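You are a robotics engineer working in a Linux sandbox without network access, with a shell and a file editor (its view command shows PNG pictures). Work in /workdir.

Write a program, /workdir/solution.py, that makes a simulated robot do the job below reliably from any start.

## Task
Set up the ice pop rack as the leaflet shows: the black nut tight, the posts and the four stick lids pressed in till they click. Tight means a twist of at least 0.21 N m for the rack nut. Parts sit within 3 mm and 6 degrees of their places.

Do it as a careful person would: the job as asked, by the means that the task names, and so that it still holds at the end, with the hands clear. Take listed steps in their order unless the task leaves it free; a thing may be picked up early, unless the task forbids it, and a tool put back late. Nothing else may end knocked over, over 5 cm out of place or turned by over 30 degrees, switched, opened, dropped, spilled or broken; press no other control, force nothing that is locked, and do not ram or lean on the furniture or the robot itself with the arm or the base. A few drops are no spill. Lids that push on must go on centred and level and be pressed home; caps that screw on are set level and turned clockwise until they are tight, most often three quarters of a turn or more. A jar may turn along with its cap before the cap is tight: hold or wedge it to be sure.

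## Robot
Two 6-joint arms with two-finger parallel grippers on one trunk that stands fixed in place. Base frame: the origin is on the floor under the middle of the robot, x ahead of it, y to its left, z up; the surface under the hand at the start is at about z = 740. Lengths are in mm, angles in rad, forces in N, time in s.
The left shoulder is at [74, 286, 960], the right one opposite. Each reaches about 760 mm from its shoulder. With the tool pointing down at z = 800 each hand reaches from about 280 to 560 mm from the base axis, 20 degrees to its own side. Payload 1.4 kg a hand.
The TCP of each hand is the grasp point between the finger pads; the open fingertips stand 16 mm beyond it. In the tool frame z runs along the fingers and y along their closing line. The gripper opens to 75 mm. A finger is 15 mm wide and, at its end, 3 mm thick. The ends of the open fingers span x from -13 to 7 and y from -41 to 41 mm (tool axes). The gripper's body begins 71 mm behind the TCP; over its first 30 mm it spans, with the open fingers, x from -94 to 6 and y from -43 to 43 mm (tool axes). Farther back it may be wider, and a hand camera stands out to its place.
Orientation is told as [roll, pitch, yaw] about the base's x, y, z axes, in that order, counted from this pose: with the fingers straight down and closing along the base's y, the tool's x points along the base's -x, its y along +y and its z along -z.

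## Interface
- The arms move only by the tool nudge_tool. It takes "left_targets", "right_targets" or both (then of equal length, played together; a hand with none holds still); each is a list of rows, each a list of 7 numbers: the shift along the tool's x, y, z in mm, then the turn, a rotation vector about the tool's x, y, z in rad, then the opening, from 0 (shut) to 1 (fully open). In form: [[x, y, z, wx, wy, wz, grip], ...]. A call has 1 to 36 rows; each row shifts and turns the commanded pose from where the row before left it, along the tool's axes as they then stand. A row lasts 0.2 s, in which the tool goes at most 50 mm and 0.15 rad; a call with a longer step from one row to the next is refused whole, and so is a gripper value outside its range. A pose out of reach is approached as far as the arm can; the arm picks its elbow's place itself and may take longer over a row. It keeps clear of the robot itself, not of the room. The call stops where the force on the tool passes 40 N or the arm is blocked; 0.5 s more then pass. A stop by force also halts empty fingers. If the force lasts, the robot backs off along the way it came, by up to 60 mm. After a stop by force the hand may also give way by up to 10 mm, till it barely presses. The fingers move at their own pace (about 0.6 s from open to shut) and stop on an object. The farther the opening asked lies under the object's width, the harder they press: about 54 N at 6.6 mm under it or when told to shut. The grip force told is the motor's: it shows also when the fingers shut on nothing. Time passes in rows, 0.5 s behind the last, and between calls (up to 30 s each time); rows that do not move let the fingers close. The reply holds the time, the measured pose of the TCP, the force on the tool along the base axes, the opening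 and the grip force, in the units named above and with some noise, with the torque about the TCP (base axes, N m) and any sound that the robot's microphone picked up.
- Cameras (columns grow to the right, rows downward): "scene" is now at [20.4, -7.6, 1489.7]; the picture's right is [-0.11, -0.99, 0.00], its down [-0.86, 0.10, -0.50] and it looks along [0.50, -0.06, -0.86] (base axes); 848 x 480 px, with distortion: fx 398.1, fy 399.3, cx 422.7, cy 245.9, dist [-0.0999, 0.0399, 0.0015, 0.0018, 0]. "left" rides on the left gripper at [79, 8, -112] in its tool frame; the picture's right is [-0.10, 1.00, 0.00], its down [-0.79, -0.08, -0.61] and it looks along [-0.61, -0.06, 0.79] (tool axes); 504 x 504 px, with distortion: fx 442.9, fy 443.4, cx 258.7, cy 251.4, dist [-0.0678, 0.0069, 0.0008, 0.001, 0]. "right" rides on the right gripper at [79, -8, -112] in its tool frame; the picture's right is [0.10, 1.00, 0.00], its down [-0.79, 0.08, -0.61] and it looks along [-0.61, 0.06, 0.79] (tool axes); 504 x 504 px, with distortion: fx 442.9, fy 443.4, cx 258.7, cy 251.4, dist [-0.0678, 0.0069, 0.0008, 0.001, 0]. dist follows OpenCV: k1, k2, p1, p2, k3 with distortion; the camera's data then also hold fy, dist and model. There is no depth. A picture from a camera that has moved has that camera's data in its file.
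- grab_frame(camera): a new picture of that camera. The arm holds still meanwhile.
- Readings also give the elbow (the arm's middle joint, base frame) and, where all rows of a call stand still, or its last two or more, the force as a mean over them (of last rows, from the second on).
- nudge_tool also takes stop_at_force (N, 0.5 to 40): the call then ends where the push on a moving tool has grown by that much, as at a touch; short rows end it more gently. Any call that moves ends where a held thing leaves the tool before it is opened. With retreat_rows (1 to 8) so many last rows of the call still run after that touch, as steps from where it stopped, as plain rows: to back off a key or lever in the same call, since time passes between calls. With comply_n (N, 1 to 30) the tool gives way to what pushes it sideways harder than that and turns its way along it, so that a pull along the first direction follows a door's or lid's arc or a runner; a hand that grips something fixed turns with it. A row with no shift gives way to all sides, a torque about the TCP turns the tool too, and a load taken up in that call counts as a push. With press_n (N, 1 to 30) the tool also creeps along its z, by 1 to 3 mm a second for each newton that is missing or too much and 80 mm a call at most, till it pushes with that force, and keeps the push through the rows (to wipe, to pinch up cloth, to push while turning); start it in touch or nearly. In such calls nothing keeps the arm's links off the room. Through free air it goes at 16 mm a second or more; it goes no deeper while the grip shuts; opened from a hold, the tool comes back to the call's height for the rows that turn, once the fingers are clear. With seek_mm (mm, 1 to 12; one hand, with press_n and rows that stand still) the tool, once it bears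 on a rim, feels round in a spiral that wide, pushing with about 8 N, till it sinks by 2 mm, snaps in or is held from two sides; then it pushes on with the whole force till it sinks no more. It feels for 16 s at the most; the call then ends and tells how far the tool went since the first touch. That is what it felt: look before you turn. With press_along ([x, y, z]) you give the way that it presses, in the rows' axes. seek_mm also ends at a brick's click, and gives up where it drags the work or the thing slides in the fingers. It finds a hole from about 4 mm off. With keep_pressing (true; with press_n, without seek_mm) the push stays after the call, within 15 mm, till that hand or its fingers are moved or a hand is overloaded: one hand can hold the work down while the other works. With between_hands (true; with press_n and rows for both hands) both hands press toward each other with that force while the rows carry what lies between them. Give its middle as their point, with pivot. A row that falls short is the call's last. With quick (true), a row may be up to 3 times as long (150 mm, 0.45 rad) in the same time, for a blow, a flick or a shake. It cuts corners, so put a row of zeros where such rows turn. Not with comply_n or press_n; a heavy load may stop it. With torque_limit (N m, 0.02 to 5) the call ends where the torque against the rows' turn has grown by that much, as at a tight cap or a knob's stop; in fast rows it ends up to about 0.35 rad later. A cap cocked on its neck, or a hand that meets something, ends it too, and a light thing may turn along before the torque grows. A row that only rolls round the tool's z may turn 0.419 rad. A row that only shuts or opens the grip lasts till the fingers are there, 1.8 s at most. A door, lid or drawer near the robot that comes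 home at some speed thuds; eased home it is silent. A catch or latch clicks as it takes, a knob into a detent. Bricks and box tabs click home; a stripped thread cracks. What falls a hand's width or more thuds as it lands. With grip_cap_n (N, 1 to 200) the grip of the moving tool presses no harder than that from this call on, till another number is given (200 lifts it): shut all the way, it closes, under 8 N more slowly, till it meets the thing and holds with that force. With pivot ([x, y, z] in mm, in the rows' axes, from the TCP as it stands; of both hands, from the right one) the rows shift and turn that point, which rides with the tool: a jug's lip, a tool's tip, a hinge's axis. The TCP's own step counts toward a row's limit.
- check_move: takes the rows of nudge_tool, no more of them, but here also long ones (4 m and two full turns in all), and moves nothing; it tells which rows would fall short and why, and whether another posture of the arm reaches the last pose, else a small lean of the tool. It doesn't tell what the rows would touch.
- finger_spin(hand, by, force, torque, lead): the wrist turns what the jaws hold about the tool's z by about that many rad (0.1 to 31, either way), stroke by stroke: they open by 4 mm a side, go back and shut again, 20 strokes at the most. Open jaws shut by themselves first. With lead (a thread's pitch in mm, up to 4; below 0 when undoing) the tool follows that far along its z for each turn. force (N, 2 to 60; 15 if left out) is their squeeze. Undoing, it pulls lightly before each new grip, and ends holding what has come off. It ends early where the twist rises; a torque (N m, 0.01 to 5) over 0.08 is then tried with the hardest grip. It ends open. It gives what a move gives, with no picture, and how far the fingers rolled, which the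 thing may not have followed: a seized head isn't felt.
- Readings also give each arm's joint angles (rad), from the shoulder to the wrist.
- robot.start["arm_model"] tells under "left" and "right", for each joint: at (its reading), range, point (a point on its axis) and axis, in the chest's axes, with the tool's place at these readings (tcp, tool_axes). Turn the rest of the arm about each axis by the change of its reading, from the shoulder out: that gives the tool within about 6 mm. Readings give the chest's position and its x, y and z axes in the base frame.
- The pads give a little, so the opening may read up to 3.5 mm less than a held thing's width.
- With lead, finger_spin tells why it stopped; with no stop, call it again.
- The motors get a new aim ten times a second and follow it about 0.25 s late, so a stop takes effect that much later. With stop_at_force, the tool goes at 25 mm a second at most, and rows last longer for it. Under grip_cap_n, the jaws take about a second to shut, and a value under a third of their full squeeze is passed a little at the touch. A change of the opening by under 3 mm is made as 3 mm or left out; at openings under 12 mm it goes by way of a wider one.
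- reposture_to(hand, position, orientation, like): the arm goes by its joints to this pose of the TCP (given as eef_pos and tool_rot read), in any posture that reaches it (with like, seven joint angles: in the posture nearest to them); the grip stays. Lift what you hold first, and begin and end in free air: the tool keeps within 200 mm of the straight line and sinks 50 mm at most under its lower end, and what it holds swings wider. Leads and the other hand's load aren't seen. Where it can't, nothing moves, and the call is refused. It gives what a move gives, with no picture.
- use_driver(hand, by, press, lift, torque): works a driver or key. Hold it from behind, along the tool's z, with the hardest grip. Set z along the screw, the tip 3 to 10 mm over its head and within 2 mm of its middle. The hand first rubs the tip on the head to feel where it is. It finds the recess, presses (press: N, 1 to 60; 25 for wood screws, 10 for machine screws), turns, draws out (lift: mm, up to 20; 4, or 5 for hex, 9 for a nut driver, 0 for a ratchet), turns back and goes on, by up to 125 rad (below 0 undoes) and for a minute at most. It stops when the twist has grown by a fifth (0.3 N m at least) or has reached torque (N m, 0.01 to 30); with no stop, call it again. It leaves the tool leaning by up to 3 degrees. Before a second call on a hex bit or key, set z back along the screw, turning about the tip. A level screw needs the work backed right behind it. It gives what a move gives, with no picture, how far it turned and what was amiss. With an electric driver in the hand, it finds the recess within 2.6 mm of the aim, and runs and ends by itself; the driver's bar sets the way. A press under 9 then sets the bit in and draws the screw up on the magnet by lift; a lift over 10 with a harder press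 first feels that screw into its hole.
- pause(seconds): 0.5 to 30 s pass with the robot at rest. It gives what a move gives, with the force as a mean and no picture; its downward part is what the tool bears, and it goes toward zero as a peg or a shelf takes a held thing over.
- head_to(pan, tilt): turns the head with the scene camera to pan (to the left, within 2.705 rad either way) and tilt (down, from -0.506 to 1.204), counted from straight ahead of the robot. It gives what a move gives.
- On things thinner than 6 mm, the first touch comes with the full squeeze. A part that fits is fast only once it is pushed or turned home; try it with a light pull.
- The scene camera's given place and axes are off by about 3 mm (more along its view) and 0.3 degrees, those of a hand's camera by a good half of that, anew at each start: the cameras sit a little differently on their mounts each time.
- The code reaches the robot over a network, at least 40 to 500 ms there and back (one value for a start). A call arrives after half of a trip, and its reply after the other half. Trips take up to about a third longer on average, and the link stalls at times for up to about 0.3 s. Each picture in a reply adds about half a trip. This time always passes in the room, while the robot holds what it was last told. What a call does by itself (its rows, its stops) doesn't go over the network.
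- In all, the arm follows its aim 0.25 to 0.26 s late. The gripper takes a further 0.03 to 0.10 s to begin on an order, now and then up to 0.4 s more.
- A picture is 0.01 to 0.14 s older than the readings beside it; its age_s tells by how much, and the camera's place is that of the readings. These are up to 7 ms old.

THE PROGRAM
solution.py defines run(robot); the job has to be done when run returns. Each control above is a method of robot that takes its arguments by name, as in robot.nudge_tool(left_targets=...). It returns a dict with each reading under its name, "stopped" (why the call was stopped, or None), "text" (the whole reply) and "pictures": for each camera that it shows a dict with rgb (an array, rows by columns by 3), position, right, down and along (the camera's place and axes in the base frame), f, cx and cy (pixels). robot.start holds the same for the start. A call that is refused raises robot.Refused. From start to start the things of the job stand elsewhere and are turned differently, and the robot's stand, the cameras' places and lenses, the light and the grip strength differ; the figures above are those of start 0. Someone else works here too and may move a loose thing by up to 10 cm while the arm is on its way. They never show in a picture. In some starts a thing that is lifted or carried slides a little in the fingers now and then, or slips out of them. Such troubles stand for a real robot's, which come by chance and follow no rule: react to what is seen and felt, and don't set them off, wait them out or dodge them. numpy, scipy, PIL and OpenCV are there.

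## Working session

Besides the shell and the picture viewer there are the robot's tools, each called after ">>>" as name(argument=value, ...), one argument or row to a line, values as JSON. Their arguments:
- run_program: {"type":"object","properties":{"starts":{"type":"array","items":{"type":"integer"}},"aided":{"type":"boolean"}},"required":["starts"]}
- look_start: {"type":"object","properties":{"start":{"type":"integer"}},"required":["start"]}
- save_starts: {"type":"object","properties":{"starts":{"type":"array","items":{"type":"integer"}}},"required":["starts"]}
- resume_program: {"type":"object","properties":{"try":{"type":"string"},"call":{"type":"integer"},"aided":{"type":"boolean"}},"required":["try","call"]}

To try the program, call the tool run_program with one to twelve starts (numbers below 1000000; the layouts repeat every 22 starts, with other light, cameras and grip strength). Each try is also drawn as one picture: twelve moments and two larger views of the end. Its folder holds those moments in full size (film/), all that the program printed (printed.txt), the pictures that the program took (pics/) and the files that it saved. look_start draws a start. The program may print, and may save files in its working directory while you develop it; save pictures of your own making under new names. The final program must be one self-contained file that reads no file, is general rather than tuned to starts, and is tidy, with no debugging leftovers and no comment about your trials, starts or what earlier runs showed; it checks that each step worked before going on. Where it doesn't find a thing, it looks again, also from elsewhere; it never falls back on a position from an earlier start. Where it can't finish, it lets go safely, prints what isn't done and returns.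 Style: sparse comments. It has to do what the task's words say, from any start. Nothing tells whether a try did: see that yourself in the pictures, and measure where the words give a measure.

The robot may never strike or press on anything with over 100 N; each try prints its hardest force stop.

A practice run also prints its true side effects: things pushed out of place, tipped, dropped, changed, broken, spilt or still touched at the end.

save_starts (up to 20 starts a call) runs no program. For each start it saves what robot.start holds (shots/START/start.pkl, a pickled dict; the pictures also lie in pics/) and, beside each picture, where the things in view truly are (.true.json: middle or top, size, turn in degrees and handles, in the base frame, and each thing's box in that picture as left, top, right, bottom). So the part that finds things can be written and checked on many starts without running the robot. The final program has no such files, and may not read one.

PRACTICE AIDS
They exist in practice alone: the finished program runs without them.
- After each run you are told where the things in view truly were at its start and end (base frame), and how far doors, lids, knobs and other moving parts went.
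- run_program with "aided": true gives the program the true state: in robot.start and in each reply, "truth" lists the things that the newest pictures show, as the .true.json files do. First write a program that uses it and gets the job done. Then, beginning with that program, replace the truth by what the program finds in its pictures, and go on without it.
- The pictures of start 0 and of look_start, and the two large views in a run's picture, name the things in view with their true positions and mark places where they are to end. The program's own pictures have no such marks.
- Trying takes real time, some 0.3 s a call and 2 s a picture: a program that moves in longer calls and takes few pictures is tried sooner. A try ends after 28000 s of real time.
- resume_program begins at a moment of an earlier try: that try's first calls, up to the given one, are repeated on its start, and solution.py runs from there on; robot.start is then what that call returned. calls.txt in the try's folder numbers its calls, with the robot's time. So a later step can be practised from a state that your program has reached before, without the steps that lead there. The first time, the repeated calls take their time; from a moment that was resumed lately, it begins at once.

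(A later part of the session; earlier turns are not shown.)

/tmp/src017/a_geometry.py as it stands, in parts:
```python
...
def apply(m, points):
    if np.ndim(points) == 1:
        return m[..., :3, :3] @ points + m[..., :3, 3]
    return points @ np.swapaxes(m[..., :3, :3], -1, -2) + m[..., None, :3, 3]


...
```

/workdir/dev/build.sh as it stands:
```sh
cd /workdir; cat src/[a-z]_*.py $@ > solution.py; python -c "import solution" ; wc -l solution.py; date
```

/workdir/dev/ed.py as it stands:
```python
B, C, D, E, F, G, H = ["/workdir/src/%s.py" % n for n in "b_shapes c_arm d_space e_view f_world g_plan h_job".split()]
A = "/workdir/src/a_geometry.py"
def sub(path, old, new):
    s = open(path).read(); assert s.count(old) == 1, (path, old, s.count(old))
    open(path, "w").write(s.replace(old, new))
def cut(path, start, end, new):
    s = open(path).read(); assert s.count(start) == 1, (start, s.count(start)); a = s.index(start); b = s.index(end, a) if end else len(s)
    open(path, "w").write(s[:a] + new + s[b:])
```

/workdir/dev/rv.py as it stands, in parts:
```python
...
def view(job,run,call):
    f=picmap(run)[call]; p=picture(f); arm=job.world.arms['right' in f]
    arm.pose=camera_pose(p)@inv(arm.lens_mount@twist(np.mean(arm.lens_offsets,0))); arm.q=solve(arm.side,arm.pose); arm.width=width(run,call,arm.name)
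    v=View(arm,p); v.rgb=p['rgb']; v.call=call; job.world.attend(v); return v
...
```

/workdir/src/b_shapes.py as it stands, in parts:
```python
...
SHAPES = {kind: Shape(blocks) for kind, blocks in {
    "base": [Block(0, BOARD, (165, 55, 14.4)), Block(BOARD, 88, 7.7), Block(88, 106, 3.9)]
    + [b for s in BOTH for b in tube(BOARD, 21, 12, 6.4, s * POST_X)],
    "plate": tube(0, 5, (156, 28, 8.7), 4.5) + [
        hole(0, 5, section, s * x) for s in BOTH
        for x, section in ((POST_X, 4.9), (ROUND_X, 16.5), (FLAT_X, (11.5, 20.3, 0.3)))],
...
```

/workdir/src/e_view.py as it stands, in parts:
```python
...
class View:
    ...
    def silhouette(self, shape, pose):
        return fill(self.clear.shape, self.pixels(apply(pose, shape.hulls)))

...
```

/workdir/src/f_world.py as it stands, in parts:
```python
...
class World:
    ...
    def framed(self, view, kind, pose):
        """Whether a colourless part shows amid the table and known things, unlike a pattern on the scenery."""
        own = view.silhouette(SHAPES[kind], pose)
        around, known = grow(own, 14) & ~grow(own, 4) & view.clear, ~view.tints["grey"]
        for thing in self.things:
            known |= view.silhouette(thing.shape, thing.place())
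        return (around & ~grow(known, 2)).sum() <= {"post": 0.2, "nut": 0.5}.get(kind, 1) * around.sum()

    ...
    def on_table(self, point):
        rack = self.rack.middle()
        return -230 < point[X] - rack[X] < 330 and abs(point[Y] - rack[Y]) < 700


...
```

View /tmp/m.png

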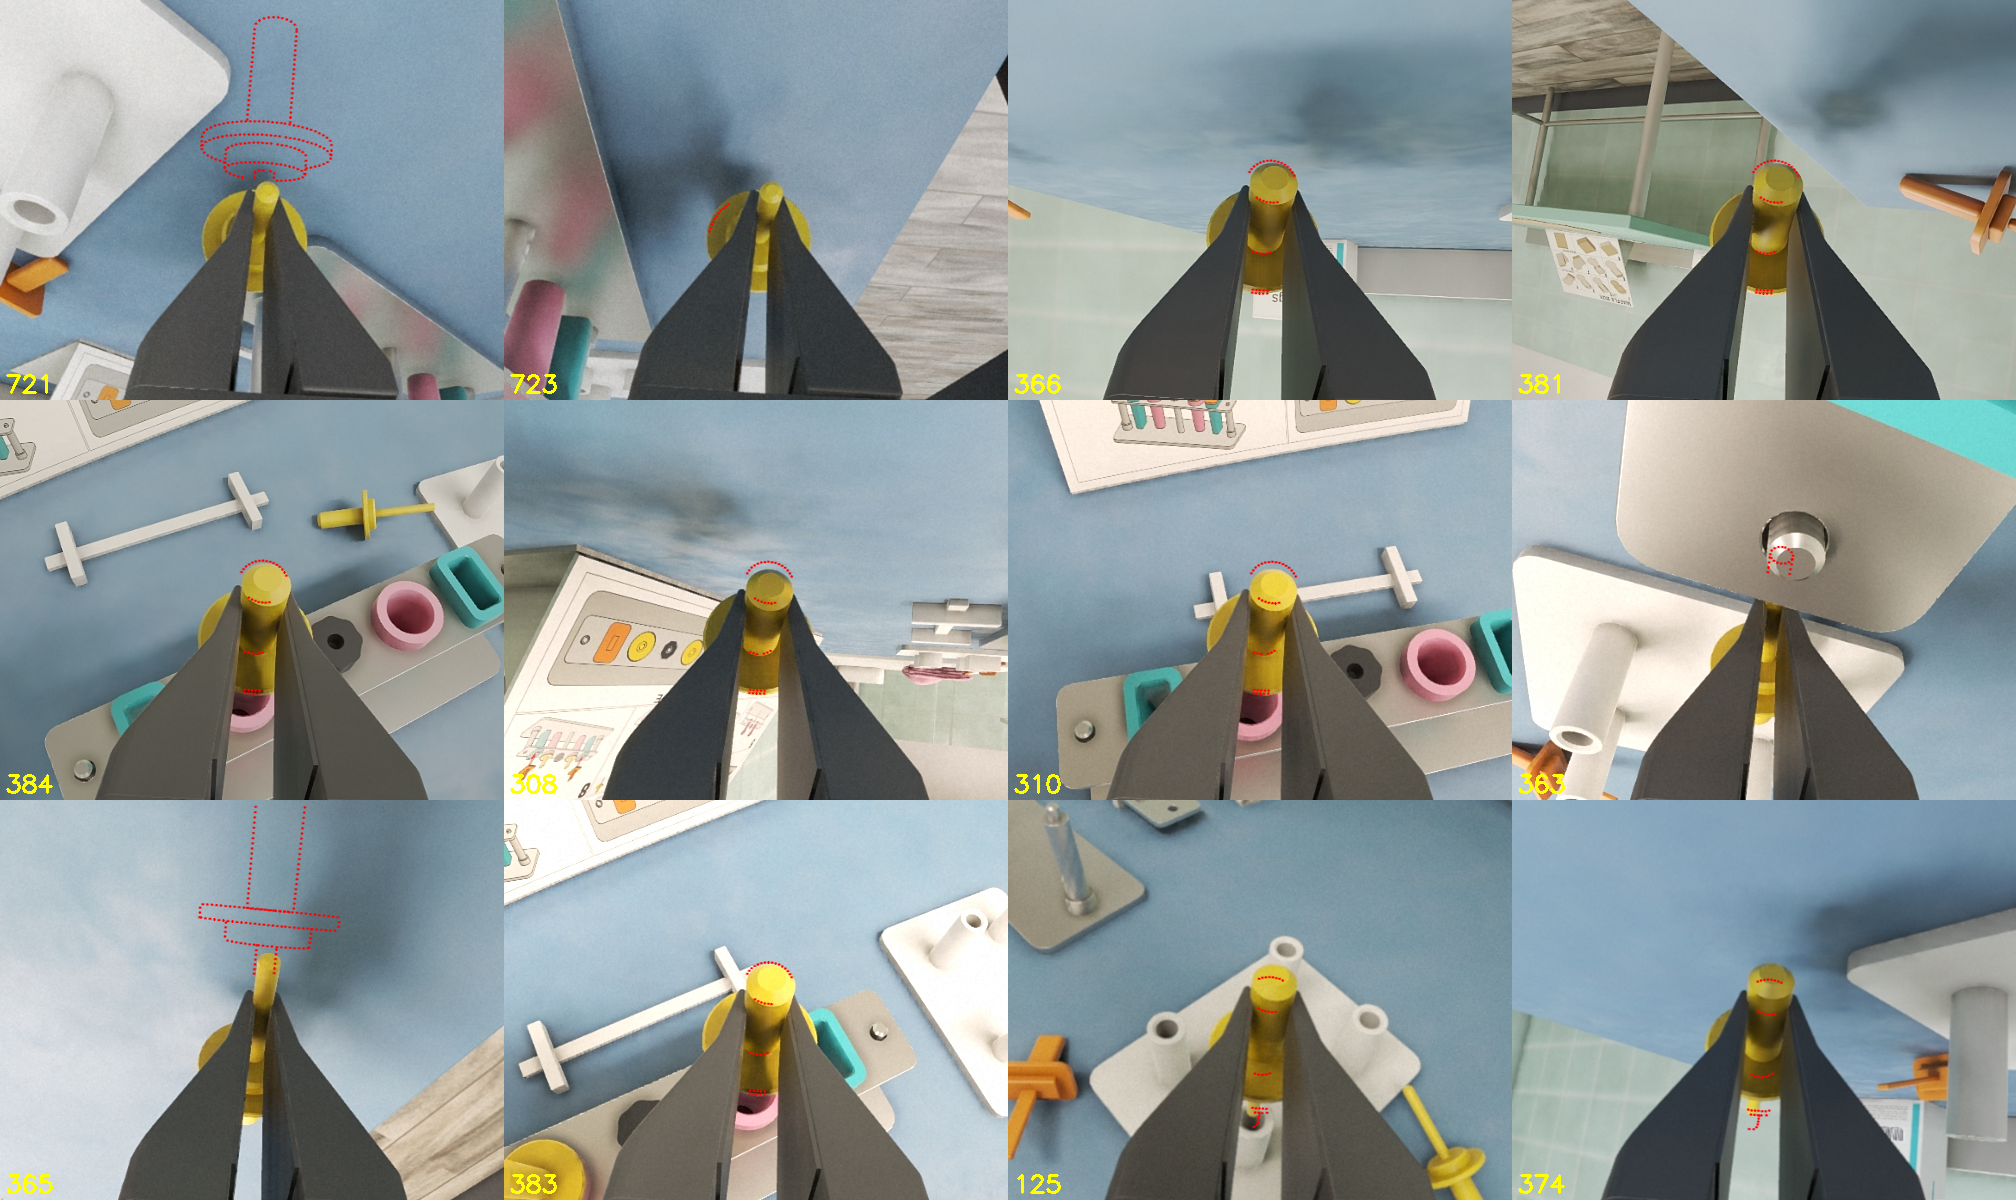

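```bash
cd /workdir/dev; cat > /tmp/e1.py <<'EOF'
from ed import *
sub(F, "return -230 < point[X]", "return -215 < point[X]")
sub(F, '''        own = view.silhouette(SHAPES[kind], pose)
        around, known''', '''        if not self.on_table(apply(pose, SHAPES[kind].middle)):
            return False
        own = view.silhouette(SHAPES[kind], pose)
        around, known''')
EOF
PYTHONPATH=. python /tmp/e1.py; python v5.py 13 4; cd ..; sh dev/build.sh dev/tail.py
```

```text
13 39s med 1.0
4 39s med 4.2
2419 solution.py
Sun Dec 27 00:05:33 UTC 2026
```

>>> run_program(
  starts=[22,23,24,25,26,27,33,34,39],
)

```text
start 22: the program ran to its end; ended at 1277 s after 615 calls; force stops 0; side effects: none; picture: runs/019_start22/film.png
truly, at the start (base frame, mm): mold plate middle [564.0, -135.0, 756.0], turned -105.0 degrees; round pop mold middle [316.0, 114.0, 784.0], turned -27.0 degrees; round pop mold middle [506.0, 364.0, 784.0], turned -160.0 degrees; flat pop mold middle [623.0, 93.0, 784.0], turned -115.0 degrees; flat pop mold middle [673.0, 179.0, 784.0], turned -74.0 degrees; rack post middle [345.0, 265.0, 793.0], turned -90.0 degrees; rack post middle [345.0, 215.0, 793.0], turned -90.0 degrees; rack nut middle [300.0, -69.0, 751.0], turned -73.0 degrees; round stick lid middle [514.0, -555.0, 763.0], turned -112.0 degrees; flat stick lid middle [403.0, -340.0, 766.0], turned 90.0 degrees; flat stick lid middle [268.0, -371.0, 758.0], turned 10.0 degrees; rack base middle [420.0, -100.0, 793.0], turned -90.0 degrees; mold board middle [425.0, 215.0, 755.0], turned -90.0 degrees; lid board middle [425.0, -415.0, 773.0], turned -90.0 degrees; plate rest middle [564.0, -135.0, 747.0], turned -105.0 degrees
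truly, at the end (base frame, mm): mold plate middle [419.0, -99.0, 830.0], turned -90.0 degrees; round pop mold middle [419.0, -154.0, 801.0], turned -53.0 degrees; round pop mold middle [420.0, -45.0, 801.0], turned 125.0 degrees; flat pop mold middle [419.0, -202.0, 801.0], turned -90.0 degrees; flat pop mold middle [419.0, 4.0, 801.0], turned -90.0 degrees; rack post middle [420.0, 42.0, 794.0], turned -120.0 degrees; rack post middle [420.0, -242.0, 794.0], turned -120.0 degrees; rack nut middle [420.0, -100.0, 844.0], turned -65.0 degrees; round stick lid middle [420.0, -45.0, 839.0], turned 165.0 degrees; round stick lid middle [419.0, -154.0, 839.0], turned 137.0 degrees; flat stick lid middle [419.0, -202.0, 839.0], turned -90.0 degrees; flat stick lid middle [419.0, 4.0, 839.0], turned -90.0 degrees; lid board middle [425.0, -415.0, 773.0], turned -90.0 degrees; mold board middle [425.0, 215.0, 755.0], turned -90.0 degrees

start 23: the program ran to its end; ended at 1204 s after 634 calls; force stops 0; side effects: none; picture: runs/019_start23/film.png
truly, at the start (base frame, mm): mold plate middle [555.0, -50.0, 756.0], turned -90.0 degrees; round pop mold middle [292.0, 161.0, 784.0], turned -115.0 degrees; round pop mold middle [441.0, 392.0, 784.0], turned 92.0 degrees; flat pop mold middle [623.0, 214.0, 784.0], turned -77.0 degrees; flat pop mold middle [381.0, 386.0, 784.0], turned 171.0 degrees; rack post middle [345.0, 315.0, 793.0], turned -90.0 degrees; rack post middle [345.0, 265.0, 793.0], turned -90.0 degrees; rack nut middle [310.0, 414.0, 751.0], turned 39.0 degrees; round stick lid middle [432.0, -484.0, 763.0], turned -157.0 degrees; round stick lid middle [260.0, -248.0, 763.0], turned -77.0 degrees; flat stick lid middle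 [336.0, -265.0, 758.0], turned 61.0 degrees; rack base middle [420.0, -50.0, 793.0], turned -90.0 degrees; plate rest middle [555.0, -50.0, 747.0], turned -90.0 degrees; mold board middle [425.0, 265.0, 755.0], turned -90.0 degrees; lid board middle [425.0, -365.0, 773.0], turned -90.0 degrees
truly, at the end (base frame, mm): mold plate middle [420.0, -49.0, 830.0], turned -90.0 degrees; round pop mold middle [421.0, 5.0, 801.0], turned -130.0 degrees; round pop mold middle [420.0, -104.0, 801.0], turned 78.0 degrees; flat pop mold middle [420.0, 54.0, 801.0], turned -90.0 degrees; flat pop mold middle [420.0, -152.0, 801.0], turned 90.0 degrees; rack post middle [420.0, 92.0, 794.0], turned -120.0 degrees; rack post middle [420.0, -192.0, 794.0], turned -105.0 degrees; rack nut middle [420.0, -50.0, 844.0], turned -116.0 degrees; round stick lid middle [421.0, 5.0, 839.0], turned 152.0 degrees; round stick lid middle [420.0, -104.0, 839.0], turned 130.0 degrees; flat stick lid middle [420.0, 54.0, 839.0], turned 90.0 degrees; flat stick lid middle [420.0, -152.0, 839.0], turned -90.0 degrees; lid board middle [425.0, -365.0, 773.0], turned -90.0 degrees; mold board middle [425.0, 265.0, 755.0], turned -90.0 degrees

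start 24: the program ran to its end; ended at 1146 s after 522 calls; force stops 0; side effects: none; picture: runs/019_start24/film.png
truly, at the start (base frame, mm): mold plate middle [559.0, -5.0, 756.0], turned -94.0 degrees; round pop mold middle [293.0, 175.0, 784.0], turned 78.0 degrees; round pop mold middle [299.0, 16.0, 784.0], turned -139.0 degrees; flat pop mold middle [450.0, 154.0, 784.0], turned -160.0 degrees; flat pop mold middle [548.0, 411.0, 784.0], turned -99.0 degrees; rack post middle [345.0, 315.0, 793.0], turned -90.0 degrees; rack post middle [345.0, 265.0, 793.0], turned -90.0 degrees; rack nut middle [420.0, 396.0, 751.0], turned 149.0 degrees; round stick lid middle [631.0, -383.0, 757.0], turned 14.0 degrees; round stick lid middle [400.0, -489.0, 762.0], turned -180.0 degrees; flat stick lid middle [448.0, -286.0, 758.0], turned 161.0 degrees; flat stick lid middle [577.0, -471.0, 758.0], turned 27.0 degrees; lid board middle [491.0, -375.0, 773.0], turned -80.0 degrees; rack base middle [420.0, -50.0, 793.0], turned -90.0 degrees; mold board middle [425.0, 265.0, 755.0], turned -90.0 degrees; plate rest middle [559.0, -5.0, 747.0], turned -94.0 degrees
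truly, at the end (base frame, mm): mold plate middle [419.0, -49.0, 830.0], turned -90.0 degrees; round pop mold middle [418.0, -104.0, 801.0], turned 59.0 degrees; round pop mold middle [420.0, 4.0, 801.0], turned -156.0 degrees; flat pop mold middle [419.0, -153.0, 801.0], turned -90.0 degrees; flat pop mold middle [420.0, 54.0, 801.0], turned 90.0 degrees; rack post middle [420.0, -192.0, 794.0], turned -119.0 degrees; rack post middle [420.0, 92.0, 794.0], turned -105.0 degrees; rack nut middle [420.0, -50.0, 844.0], turned 45.0 degrees; round stick lid middle [420.0, 4.0, 839.0], turned 121.0 degrees; round stick lid middle [418.0, -104.0, 839.0], turned 138.0 degrees; flat stick lid middle [420.0, 54.0, 839.0], turned -90.0 degrees; flat stick lid middle [419.0, -153.0, 839.0], turned 90.0 degrees; lid board middle [491.0, -375.0, 773.0], turned -80.0 degrees; mold board middle [425.0, 265.0, 755.0], turned -90.0 degrees

start 25: the program ran to its end; ended at 1099 s after 544 calls; force stops 0; side effects: none; picture: runs/019_start25/film.png
truly, at the start (base frame, mm): mold plate middle [477.0, -75.0, 756.0], turned -89.0 degrees; round pop mold middle [452.0, 160.0, 784.0], turned -85.0 degrees; round pop mold middle [269.0, 128.0, 784.0], turned 107.0 degrees; flat pop mold middle [493.0, 371.0, 792.0], turned -103.0 degrees; flat pop mold middle [256.0, -96.0, 784.0], turned -115.0 degrees; rack post middle [318.0, 369.0, 793.0], turned -94.0 degrees; rack post middle [315.0, 319.0, 793.0], turned -94.0 degrees; rack nut middle [231.0, 273.0, 751.0], turned 13.0 degrees; round stick lid middle [389.0, -271.0, 761.0], turned -140.0 degrees; round stick lid middle [567.0, -304.0, 763.0], turned -55.0 degrees; flat stick lid middle [298.0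, -486.0, 758.0], turned -170.0 degrees; flat stick lid middle [270.0, -172.0, 758.0], turned 178.0 degrees; mold board middle [395.0, 313.0, 755.0], turned -94.0 degrees; rack base middle [370.0, -50.0, 793.0], turned -90.0 degrees; plate rest middle [477.0, -75.0, 747.0], turned -89.0 degrees; lid board middle [375.0, -365.0, 773.0], turned -90.0 degrees
truly, at the end (base frame, mm): mold plate middle [370.0, -51.0, 830.0], turned -90.0 degrees; round pop mold middle [370.0, -105.0, 801.0], turned -147.0 degrees; round pop mold middle [369.0, 4.0, 801.0], turned 61.0 degrees; flat pop mold middle [369.0, 52.0, 801.0], turned 90.0 degrees; flat pop mold middle [370.0, -153.0, 801.0], turned -90.0 degrees; rack post middle [370.0, 92.0, 794.0], turned -150.0 degrees; rack post middle [370.0, -192.0, 794.0], turned -165.0 degrees; rack nut middle [370.0, -50.0, 844.0], turned 22.0 degrees; round stick lid middle [370.0, -105.0, 839.0], turned 166.0 degrees; round stick lid middle [369.0, 4.0, 839.0], turned 140.0 degrees; flat stick lid middle [369.0, 52.0, 839.0], turned -90.0 degrees; flat stick lid middle [370.0, -153.0, 839.0], turned 90.0 degrees; lid board middle [375.0, -365.0, 773.0], turned -90.0 degrees; mold board middle [395.0, 313.0, 755.0], turned -94.0 degrees

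start 26: the program ran to its end; ended at 1492 s after 741 calls; force stops 0; side effects: none; picture: runs/019_start26/film.png
truly, at the start (base frame, mm): mold plate middle [605.0, 50.0, 756.0], turned -90.0 degrees; round pop mold middle [422.0, 499.0, 784.0], turned 75.0 degrees; round pop mold middle [574.0, 463.0, 784.0], turned 26.0 degrees; flat pop mold middle [330.0, -7.0, 784.0], turned -96.0 degrees; flat pop mold middle [536.0, 312.0, 792.0], turned -151.0 degrees; rack post middle [335.0, 377.0, 793.0], turned -88.0 degrees; rack post middle [337.0, 327.0, 793.0], turned -88.0 degrees; rack nut middle [350.0, 152.0, 751.0], turned -133.0 degrees; round stick lid middle [320.0, -110.0, 762.0], turned 96.0 degrees; round stick lid middle [613.0, -261.0, 763.0], turned 165.0 degrees; flat stick lid middle [649.0, -65.0, 758.0], turned -30.0 degrees; flat stick lid middle [570.0, -9.0, 760.0], turned -180.0 degrees; rack base middle [470.0, 50.0, 793.0], turned -90.0 degrees; mold board middle [416.0, 329.0, 755.0], turned -88.0 degrees; lid board middle [475.0, -265.0, 773.0], turned -90.0 degrees; plate rest middle [605.0, 50.0, 747.0], turned -90.0 degrees
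truly, at the end (base frame, mm): mold plate middle [471.0, 49.0, 830.0], turned -90.0 degrees; round pop mold middle [469.0, -5.0, 801.0], turned 29.0 degrees; round pop mold middle [471.0, 104.0, 801.0], turned -34.0 degrees; flat pop mold middle [471.0, 152.0, 801.0], turned -90.0 degrees; flat pop mold middle [471.0, -53.0, 801.0], turned 90.0 degrees; rack post middle [470.0, 192.0, 794.0], turned 30.0 degrees; rack post middle [470.0, -92.0, 794.0], turned -149.0 degrees; rack nut middle [470.0, 50.0, 844.0], turned -170.0 degrees; round stick lid middle [469.0, -5.0, 839.0], turned 163.0 degrees; round stick lid middle [471.0, 104.0, 839.0], turned -166.0 degrees; flat stick lid middle [471.0, -53.0, 839.0], turned -90.0 degrees; flat stick lid middle [471.0, 151.0, 840.0], turned 90.0 degrees; mold board middle [416.0, 329.0, 755.0], turned -88.0 degrees; lid board middle [475.0, -265.0, 773.0], turned -90.0 degrees

start 27: the program ran to its end; ended at 1176 s after 598 calls; force stops 0; side effects: none; picture: runs/019_start27/film.png
truly, at the start (base frame, mm): mold plate middle [675.0, -36.0, 756.0], turned -90.0 degrees; round pop mold middle [723.0, 301.0, 792.0], turned -76.0 degrees; round pop mold middle [475.0, 427.0, 784.0], turned 140.0 degrees; flat pop mold middle [379.0, 408.0, 784.0], turned 83.0 degrees; flat pop mold middle [430.0, 111.0, 752.0], turned 64.0 degrees; rack post middle [526.0, 297.0, 793.0], turned -93.0 degrees; rack post middle [523.0, 248.0, 793.0], turned -93.0 degrees; rack nut middle [420.0, 166.0, 751.0], turned -18.0 degrees; round stick lid middle [402.0, -102.0, 763.0], turned -83.0 degrees; round stick lid middle [459.0, -296.0, 770.0], turned -37.0 degrees; flat stick lid middle [348.0, -143.0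, 759.0], turned 165.0 degrees; flat stick lid middle [486.0, -480.0, 758.0], turned -177.0 degrees; rack base middle [520.0, -50.0, 793.0], turned -90.0 degrees; lid board middle [510.0, -345.0, 773.0], turned -122.0 degrees; plate rest middle [675.0, -36.0, 747.0], turned -90.0 degrees
truly, at the end (base frame, mm): mold plate middle [490.0, -43.0, 830.0], turned -80.0 degrees; round pop mold middle [481.0, 10.0, 801.0], turned -135.0 degrees; round pop mold middle [499.0, -96.0, 801.0], turned 148.0 degrees; flat pop mold middle [473.0, 59.0, 801.0], turned -80.0 degrees; flat pop mold middle [507.0, -144.0, 801.0], turned -80.0 degrees; rack post middle [467.0, 97.0, 794.0], turned -110.0 degrees; rack post middle [514.0, -183.0, 794.0], turned -170.0 degrees; rack nut middle [490.0, -43.0, 844.0], turned -73.0 degrees; round stick lid middle [481.0, 10.0, 839.0], turned -68.0 degrees; round stick lid middle [499.0, -96.0, 839.0], turned -171.0 degrees; flat stick lid middle [507.0, -144.0, 839.0], turned 100.0 degrees; flat stick lid middle [473.0, 59.0, 839.0], turned -80.0 degrees; lid board middle [510.0, -345.0, 773.0], turned -122.0 degrees

start 33: the program ran to its end; ended at 1203 s after 583 calls; force stops 0; side effects: ip round0 lid on the floor; picture: runs/019_start33/film.png
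truly, at the start (base frame, mm): mold plate middle [497.0, -43.0, 756.0], turned -89.0 degrees; round pop mold middle [540.0, 179.0, 784.0], turned 159.0 degrees; round pop mold middle [213.0, 309.0, 784.0], turned 86.0 degrees; flat pop mold middle [352.0, 415.0, 784.0], turned 159.0 degrees; rack post middle [295.0, 315.0, 793.0], turned -90.0 degrees; rack post middle [295.0, 265.0, 793.0], turned -90.0 degrees; rack nut middle [290.0, 425.0, 751.0], turned 109.0 degrees; round stick lid middle [334.0, -363.0, 771.0], turned 16.0 degrees; round stick lid middle [493.0, -236.0, 763.0], turned -116.0 degrees; flat stick lid middle [283.0, -463.0, 758.0], turned -79.0 degrees; flat stick lid middle [419.0, -432.0, 758.0], turned -162.0 degrees; rack base middle [370.0, -50.0, 793.0], turned -90.0 degrees; plate rest middle [497.0, -43.0, 747.0], turned -89.0 degrees; mold board middle [375.0, 265.0, 755.0], turned -90.0 degrees; lid board middle [308.0, -347.0, 773.0], turned -90.0 degrees; ice pop rack leaflet middle [713.0, -139.0, 873.0], turned -85.0 degrees
truly, at the end (base frame, mm): mold plate middle [370.0, -50.0, 830.0], turned -90.0 degrees; round pop mold middle [368.0, -105.0, 801.0], turned 113.0 degrees; round pop mold middle [370.0, 4.0, 801.0], turned -165.0 degrees; flat pop mold middle [370.0, -153.0, 801.0], turned -90.0 degrees; flat pop mold middle [370.0, 52.0, 801.0], turned 90.0 degrees; rack post middle [370.0, 92.0, 794.0], turned -135.0 degrees; rack post middle [370.0, -192.0, 794.0], turned -180.0 degrees; rack nut middle [370.0, -50.0, 844.0], turned -17.0 degrees; round stick lid middle [368.0, -105.0, 839.0], turned 132.0 degrees; flat stick lid middle [283.0, -463.0, 758.0], turned -79.0 degrees; flat stick lid middle [419.0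, -432.0, 758.0], turned -162.0 degrees; lid board middle [308.0, -347.0, 773.0], turned -90.0 degrees; mold board middle [375.0, 265.0, 755.0], turned -90.0 degrees
Not done: round lid, flat lid, flat lid (a round lid was not found).

start 34: the program ran to its end; ended at 1086 s after 599 calls; force stops 0; side effects: none; picture: runs/019_start34/film.png
truly, at the start (base frame, mm): mold plate middle [543.0, -202.0, 756.0], turned -91.0 degrees; round pop mold middle [661.0, 157.0, 784.0], turned -174.0 degrees; round pop mold middle [264.0, 86.0, 784.0], turned -172.0 degrees; flat pop mold middle [463.0, 304.0, 784.0], turned 72.0 degrees; flat pop mold middle [595.0, 49.0, 784.0], turned -155.0 degrees; rack post middle [345.0, 215.0, 793.0], turned -90.0 degrees; rack post middle [345.0, 165.0, 793.0], turned -90.0 degrees; rack nut middle [274.0, -158.0, 751.0], turned 152.0 degrees; round stick lid middle [605.0, -318.0, 762.0], turned 100.0 degrees; round stick lid middle [525.0, -436.0, 762.0], turned -110.0 degrees; flat stick lid middle [256.0, -355.0, 758.0], turned -141.0 degrees; flat stick lid middle [472.0, -630.0, 758.0], turned -23.0 degrees; mold board middle [425.0, 165.0, 755.0], turned -90.0 degrees; rack base middle [420.0, -150.0, 793.0], turned -90.0 degrees; plate rest middle [543.0, -202.0, 747.0], turned -91.0 degrees; lid board middle [406.0, -514.0, 773.0], turned -91.0 degrees
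truly, at the end (base frame, mm): mold plate middle [421.0, -149.0, 830.0], turned -90.0 degrees; round pop mold middle [420.0, -203.0, 801.0], turned 128.0 degrees; round pop mold middle [419.0, -96.0, 801.0], turned 158.0 degrees; flat pop mold middle [420.0, -46.0, 801.0], turned -90.0 degrees; flat pop mold middle [421.0, -253.0, 801.0], turned -90.0 degrees; rack post middle [420.0, -8.0, 794.0], turned -120.0 degrees; rack post middle [420.0, -292.0, 794.0], turned -134.0 degrees; rack nut middle [420.0, -150.0, 844.0], turned 98.0 degrees; round stick lid middle [419.0, -96.0, 839.0], turned 136.0 degrees; round stick lid middle [420.0, -203.0, 839.0], turned 165.0 degrees; flat stick lid middle [420.0, -46.0, 839.0], turned 90.0 degrees; flat stick lid middle [421.0, -253.0, 839.0], turned 90.0 degrees; lid board middle [406.0, -514.0, 773.0], turned -91.0 degrees; mold board middle [425.0, 165.0, 755.0], turned -90.0 degrees

start 39: the program ran to its end; ended at 778 s after 268 calls; force stops 0; side effects: none; picture: runs/019_start39/film.png
truly, at the start (base frame, mm): mold plate middle [485.0, 59.0, 756.0], turned -91.0 degrees; round pop mold middle [552.0, 267.0, 784.0], turned 125.0 degrees; round pop mold middle [394.0, 265.0, 784.0], turned 92.0 degrees; flat pop mold middle [248.0, 534.0, 784.0], turned 120.0 degrees; flat pop mold middle [623.0, 243.0, 784.0], turned 60.0 degrees; rack post middle [293.0, 426.0, 793.0], turned -91.0 degrees; rack post middle [292.0, 376.0, 793.0], turned -91.0 degrees; rack nut middle [225.0, 182.0, 751.0], turned -31.0 degrees; round stick lid middle [418.0, -355.0, 757.0], turned -81.0 degrees; round stick lid middle [553.0, -48.0, 762.0], turned -172.0 degrees; flat stick lid middle [216.0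, -266.0, 758.0], turned 137.0 degrees; flat stick lid middle [197.0, 26.0, 758.0], turned 115.0 degrees; lid board middle [361.0, -265.0, 773.0], turned -75.0 degrees; mold board middle [372.0, 374.0, 755.0], turned -91.0 degrees; rack base middle [370.0, 50.0, 793.0], turned -90.0 degrees; plate rest middle [485.0, 59.0, 747.0], turned -91.0 degrees
truly, at the end (base frame, mm): mold plate middle [485.0, 59.0, 756.0], turned -91.0 degrees; round pop mold middle [552.0, 267.0, 784.0], turned 125.0 degrees; round pop mold middle [394.0, 265.0, 784.0], turned 92.0 degrees; flat pop mold middle [248.0, 534.0, 784.0], turned 120.0 degrees; flat pop mold middle [623.0, 243.0, 784.0], turned 60.0 degrees; rack post middle [311.0, 400.0, 792.0], turned -97.0 degrees; rack post middle [370.0, -92.0, 794.0], turned 121.0 degrees; rack nut middle [225.0, 182.0, 751.0], turned -31.0 degrees; round stick lid middle [418.0, -355.0, 757.0], turned -81.0 degrees; round stick lid middle [553.0, -48.0, 762.0], turned -172.0 degrees; flat stick lid middle [216.0, -266.0, 758.0], turned 137.0 degrees; flat stick lid middle [197.0, 26.0, 758.0], turned 115.0 degrees; mold board middle [372.0, 374.0, 755.0], turned -91.0 degrees; lid board middle [361.0, -265.0, 773.0], turned -75.0 degrees
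Not done: post, plate, nut, round mold, round mold, flat mold, flat mold, round lid, round lid, flat lid, flat lid (a post was not found).
```

```bash
cd /workdir; ls; ls runs | tail -20; for n in 33 39; do echo == $n; grep -E "SETBACK|END|tracked" runs/019_start$n/log.txt | cut -c1-220 | head -60; done
```

```text
dev
log.txt
pics
runs
shots
solution.py
src
start0
016_start8
016_start9
017_start12
017_start13
017_start14
017_start15
017_start16
017_start17
017_start18
017_start19
018_start18
019_start22
019_start23
019_start24
019_start25
019_start26
019_start27
019_start33
019_start34
019_start39
== 33
124 228.8        tracked [-1.6 -0.1  0.2] [ 0.4 -4.9  0.2]
133 245.3          tracked [ 1.2  0.1 -1.5] [-0.   2.9  0.2]
405 794.3      !! SETBACK the right arm was stopped: stopped in row 18 (right hand): the held thing left the tool; the commanded pose is now the measured one
422 829.4        tracked [-1.4  0.1  2.3] [-0.5  2.2 -0.6]
423 836.5      !! SETBACK the right arm was stopped: stopped in row 28 (right hand): the held thing left the tool; the commanded pose is now the measured one
504 1024.5    !! SETBACK a round lid was not found
530 1079.8    !! SETBACK a round lid was not found
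530 1079.8    !! SETBACK a round lid was not found
530 1079.8    !! SETBACK a round lid was not found
530 1079.8    !! SETBACK a round lid was not found
556 1138.7    !! SETBACK a round lid was not found
556 1138.7    !! SETBACK a round lid was not found
556 1138.7    !! SETBACK a round lid was not found
556 1138.7    !! SETBACK a round lid was not found
582 1197.0    !! SETBACK a round lid was not found
583 1203.3  END cpu 109 looks 138 rss 254
== 39
 61 140.4      !! SETBACK the left arm was stopped: stopped in row 4 (left hand): the held thing left the tool; the commanded pose is now the measured one
141 372.9    !! SETBACK a post was not found
145 405.9    !! SETBACK a post was not found
193 547.2    !! SETBACK a post was not found
193 547.2    !! SETBACK a post was not found
193 547.2    !! SETBACK a post was not found
193 547.2    !! SETBACK a post was not found
241 687.1    !! SETBACK a post was not found
241 687.1    !! SETBACK a post was not found
241 687.1    !! SETBACK a post was not found
241 687.1    !! SETBACK a post was not found
267 742.5    !! SETBACK a post was not found
268 778.0  END cpu 234 looks 111 rss 362
```

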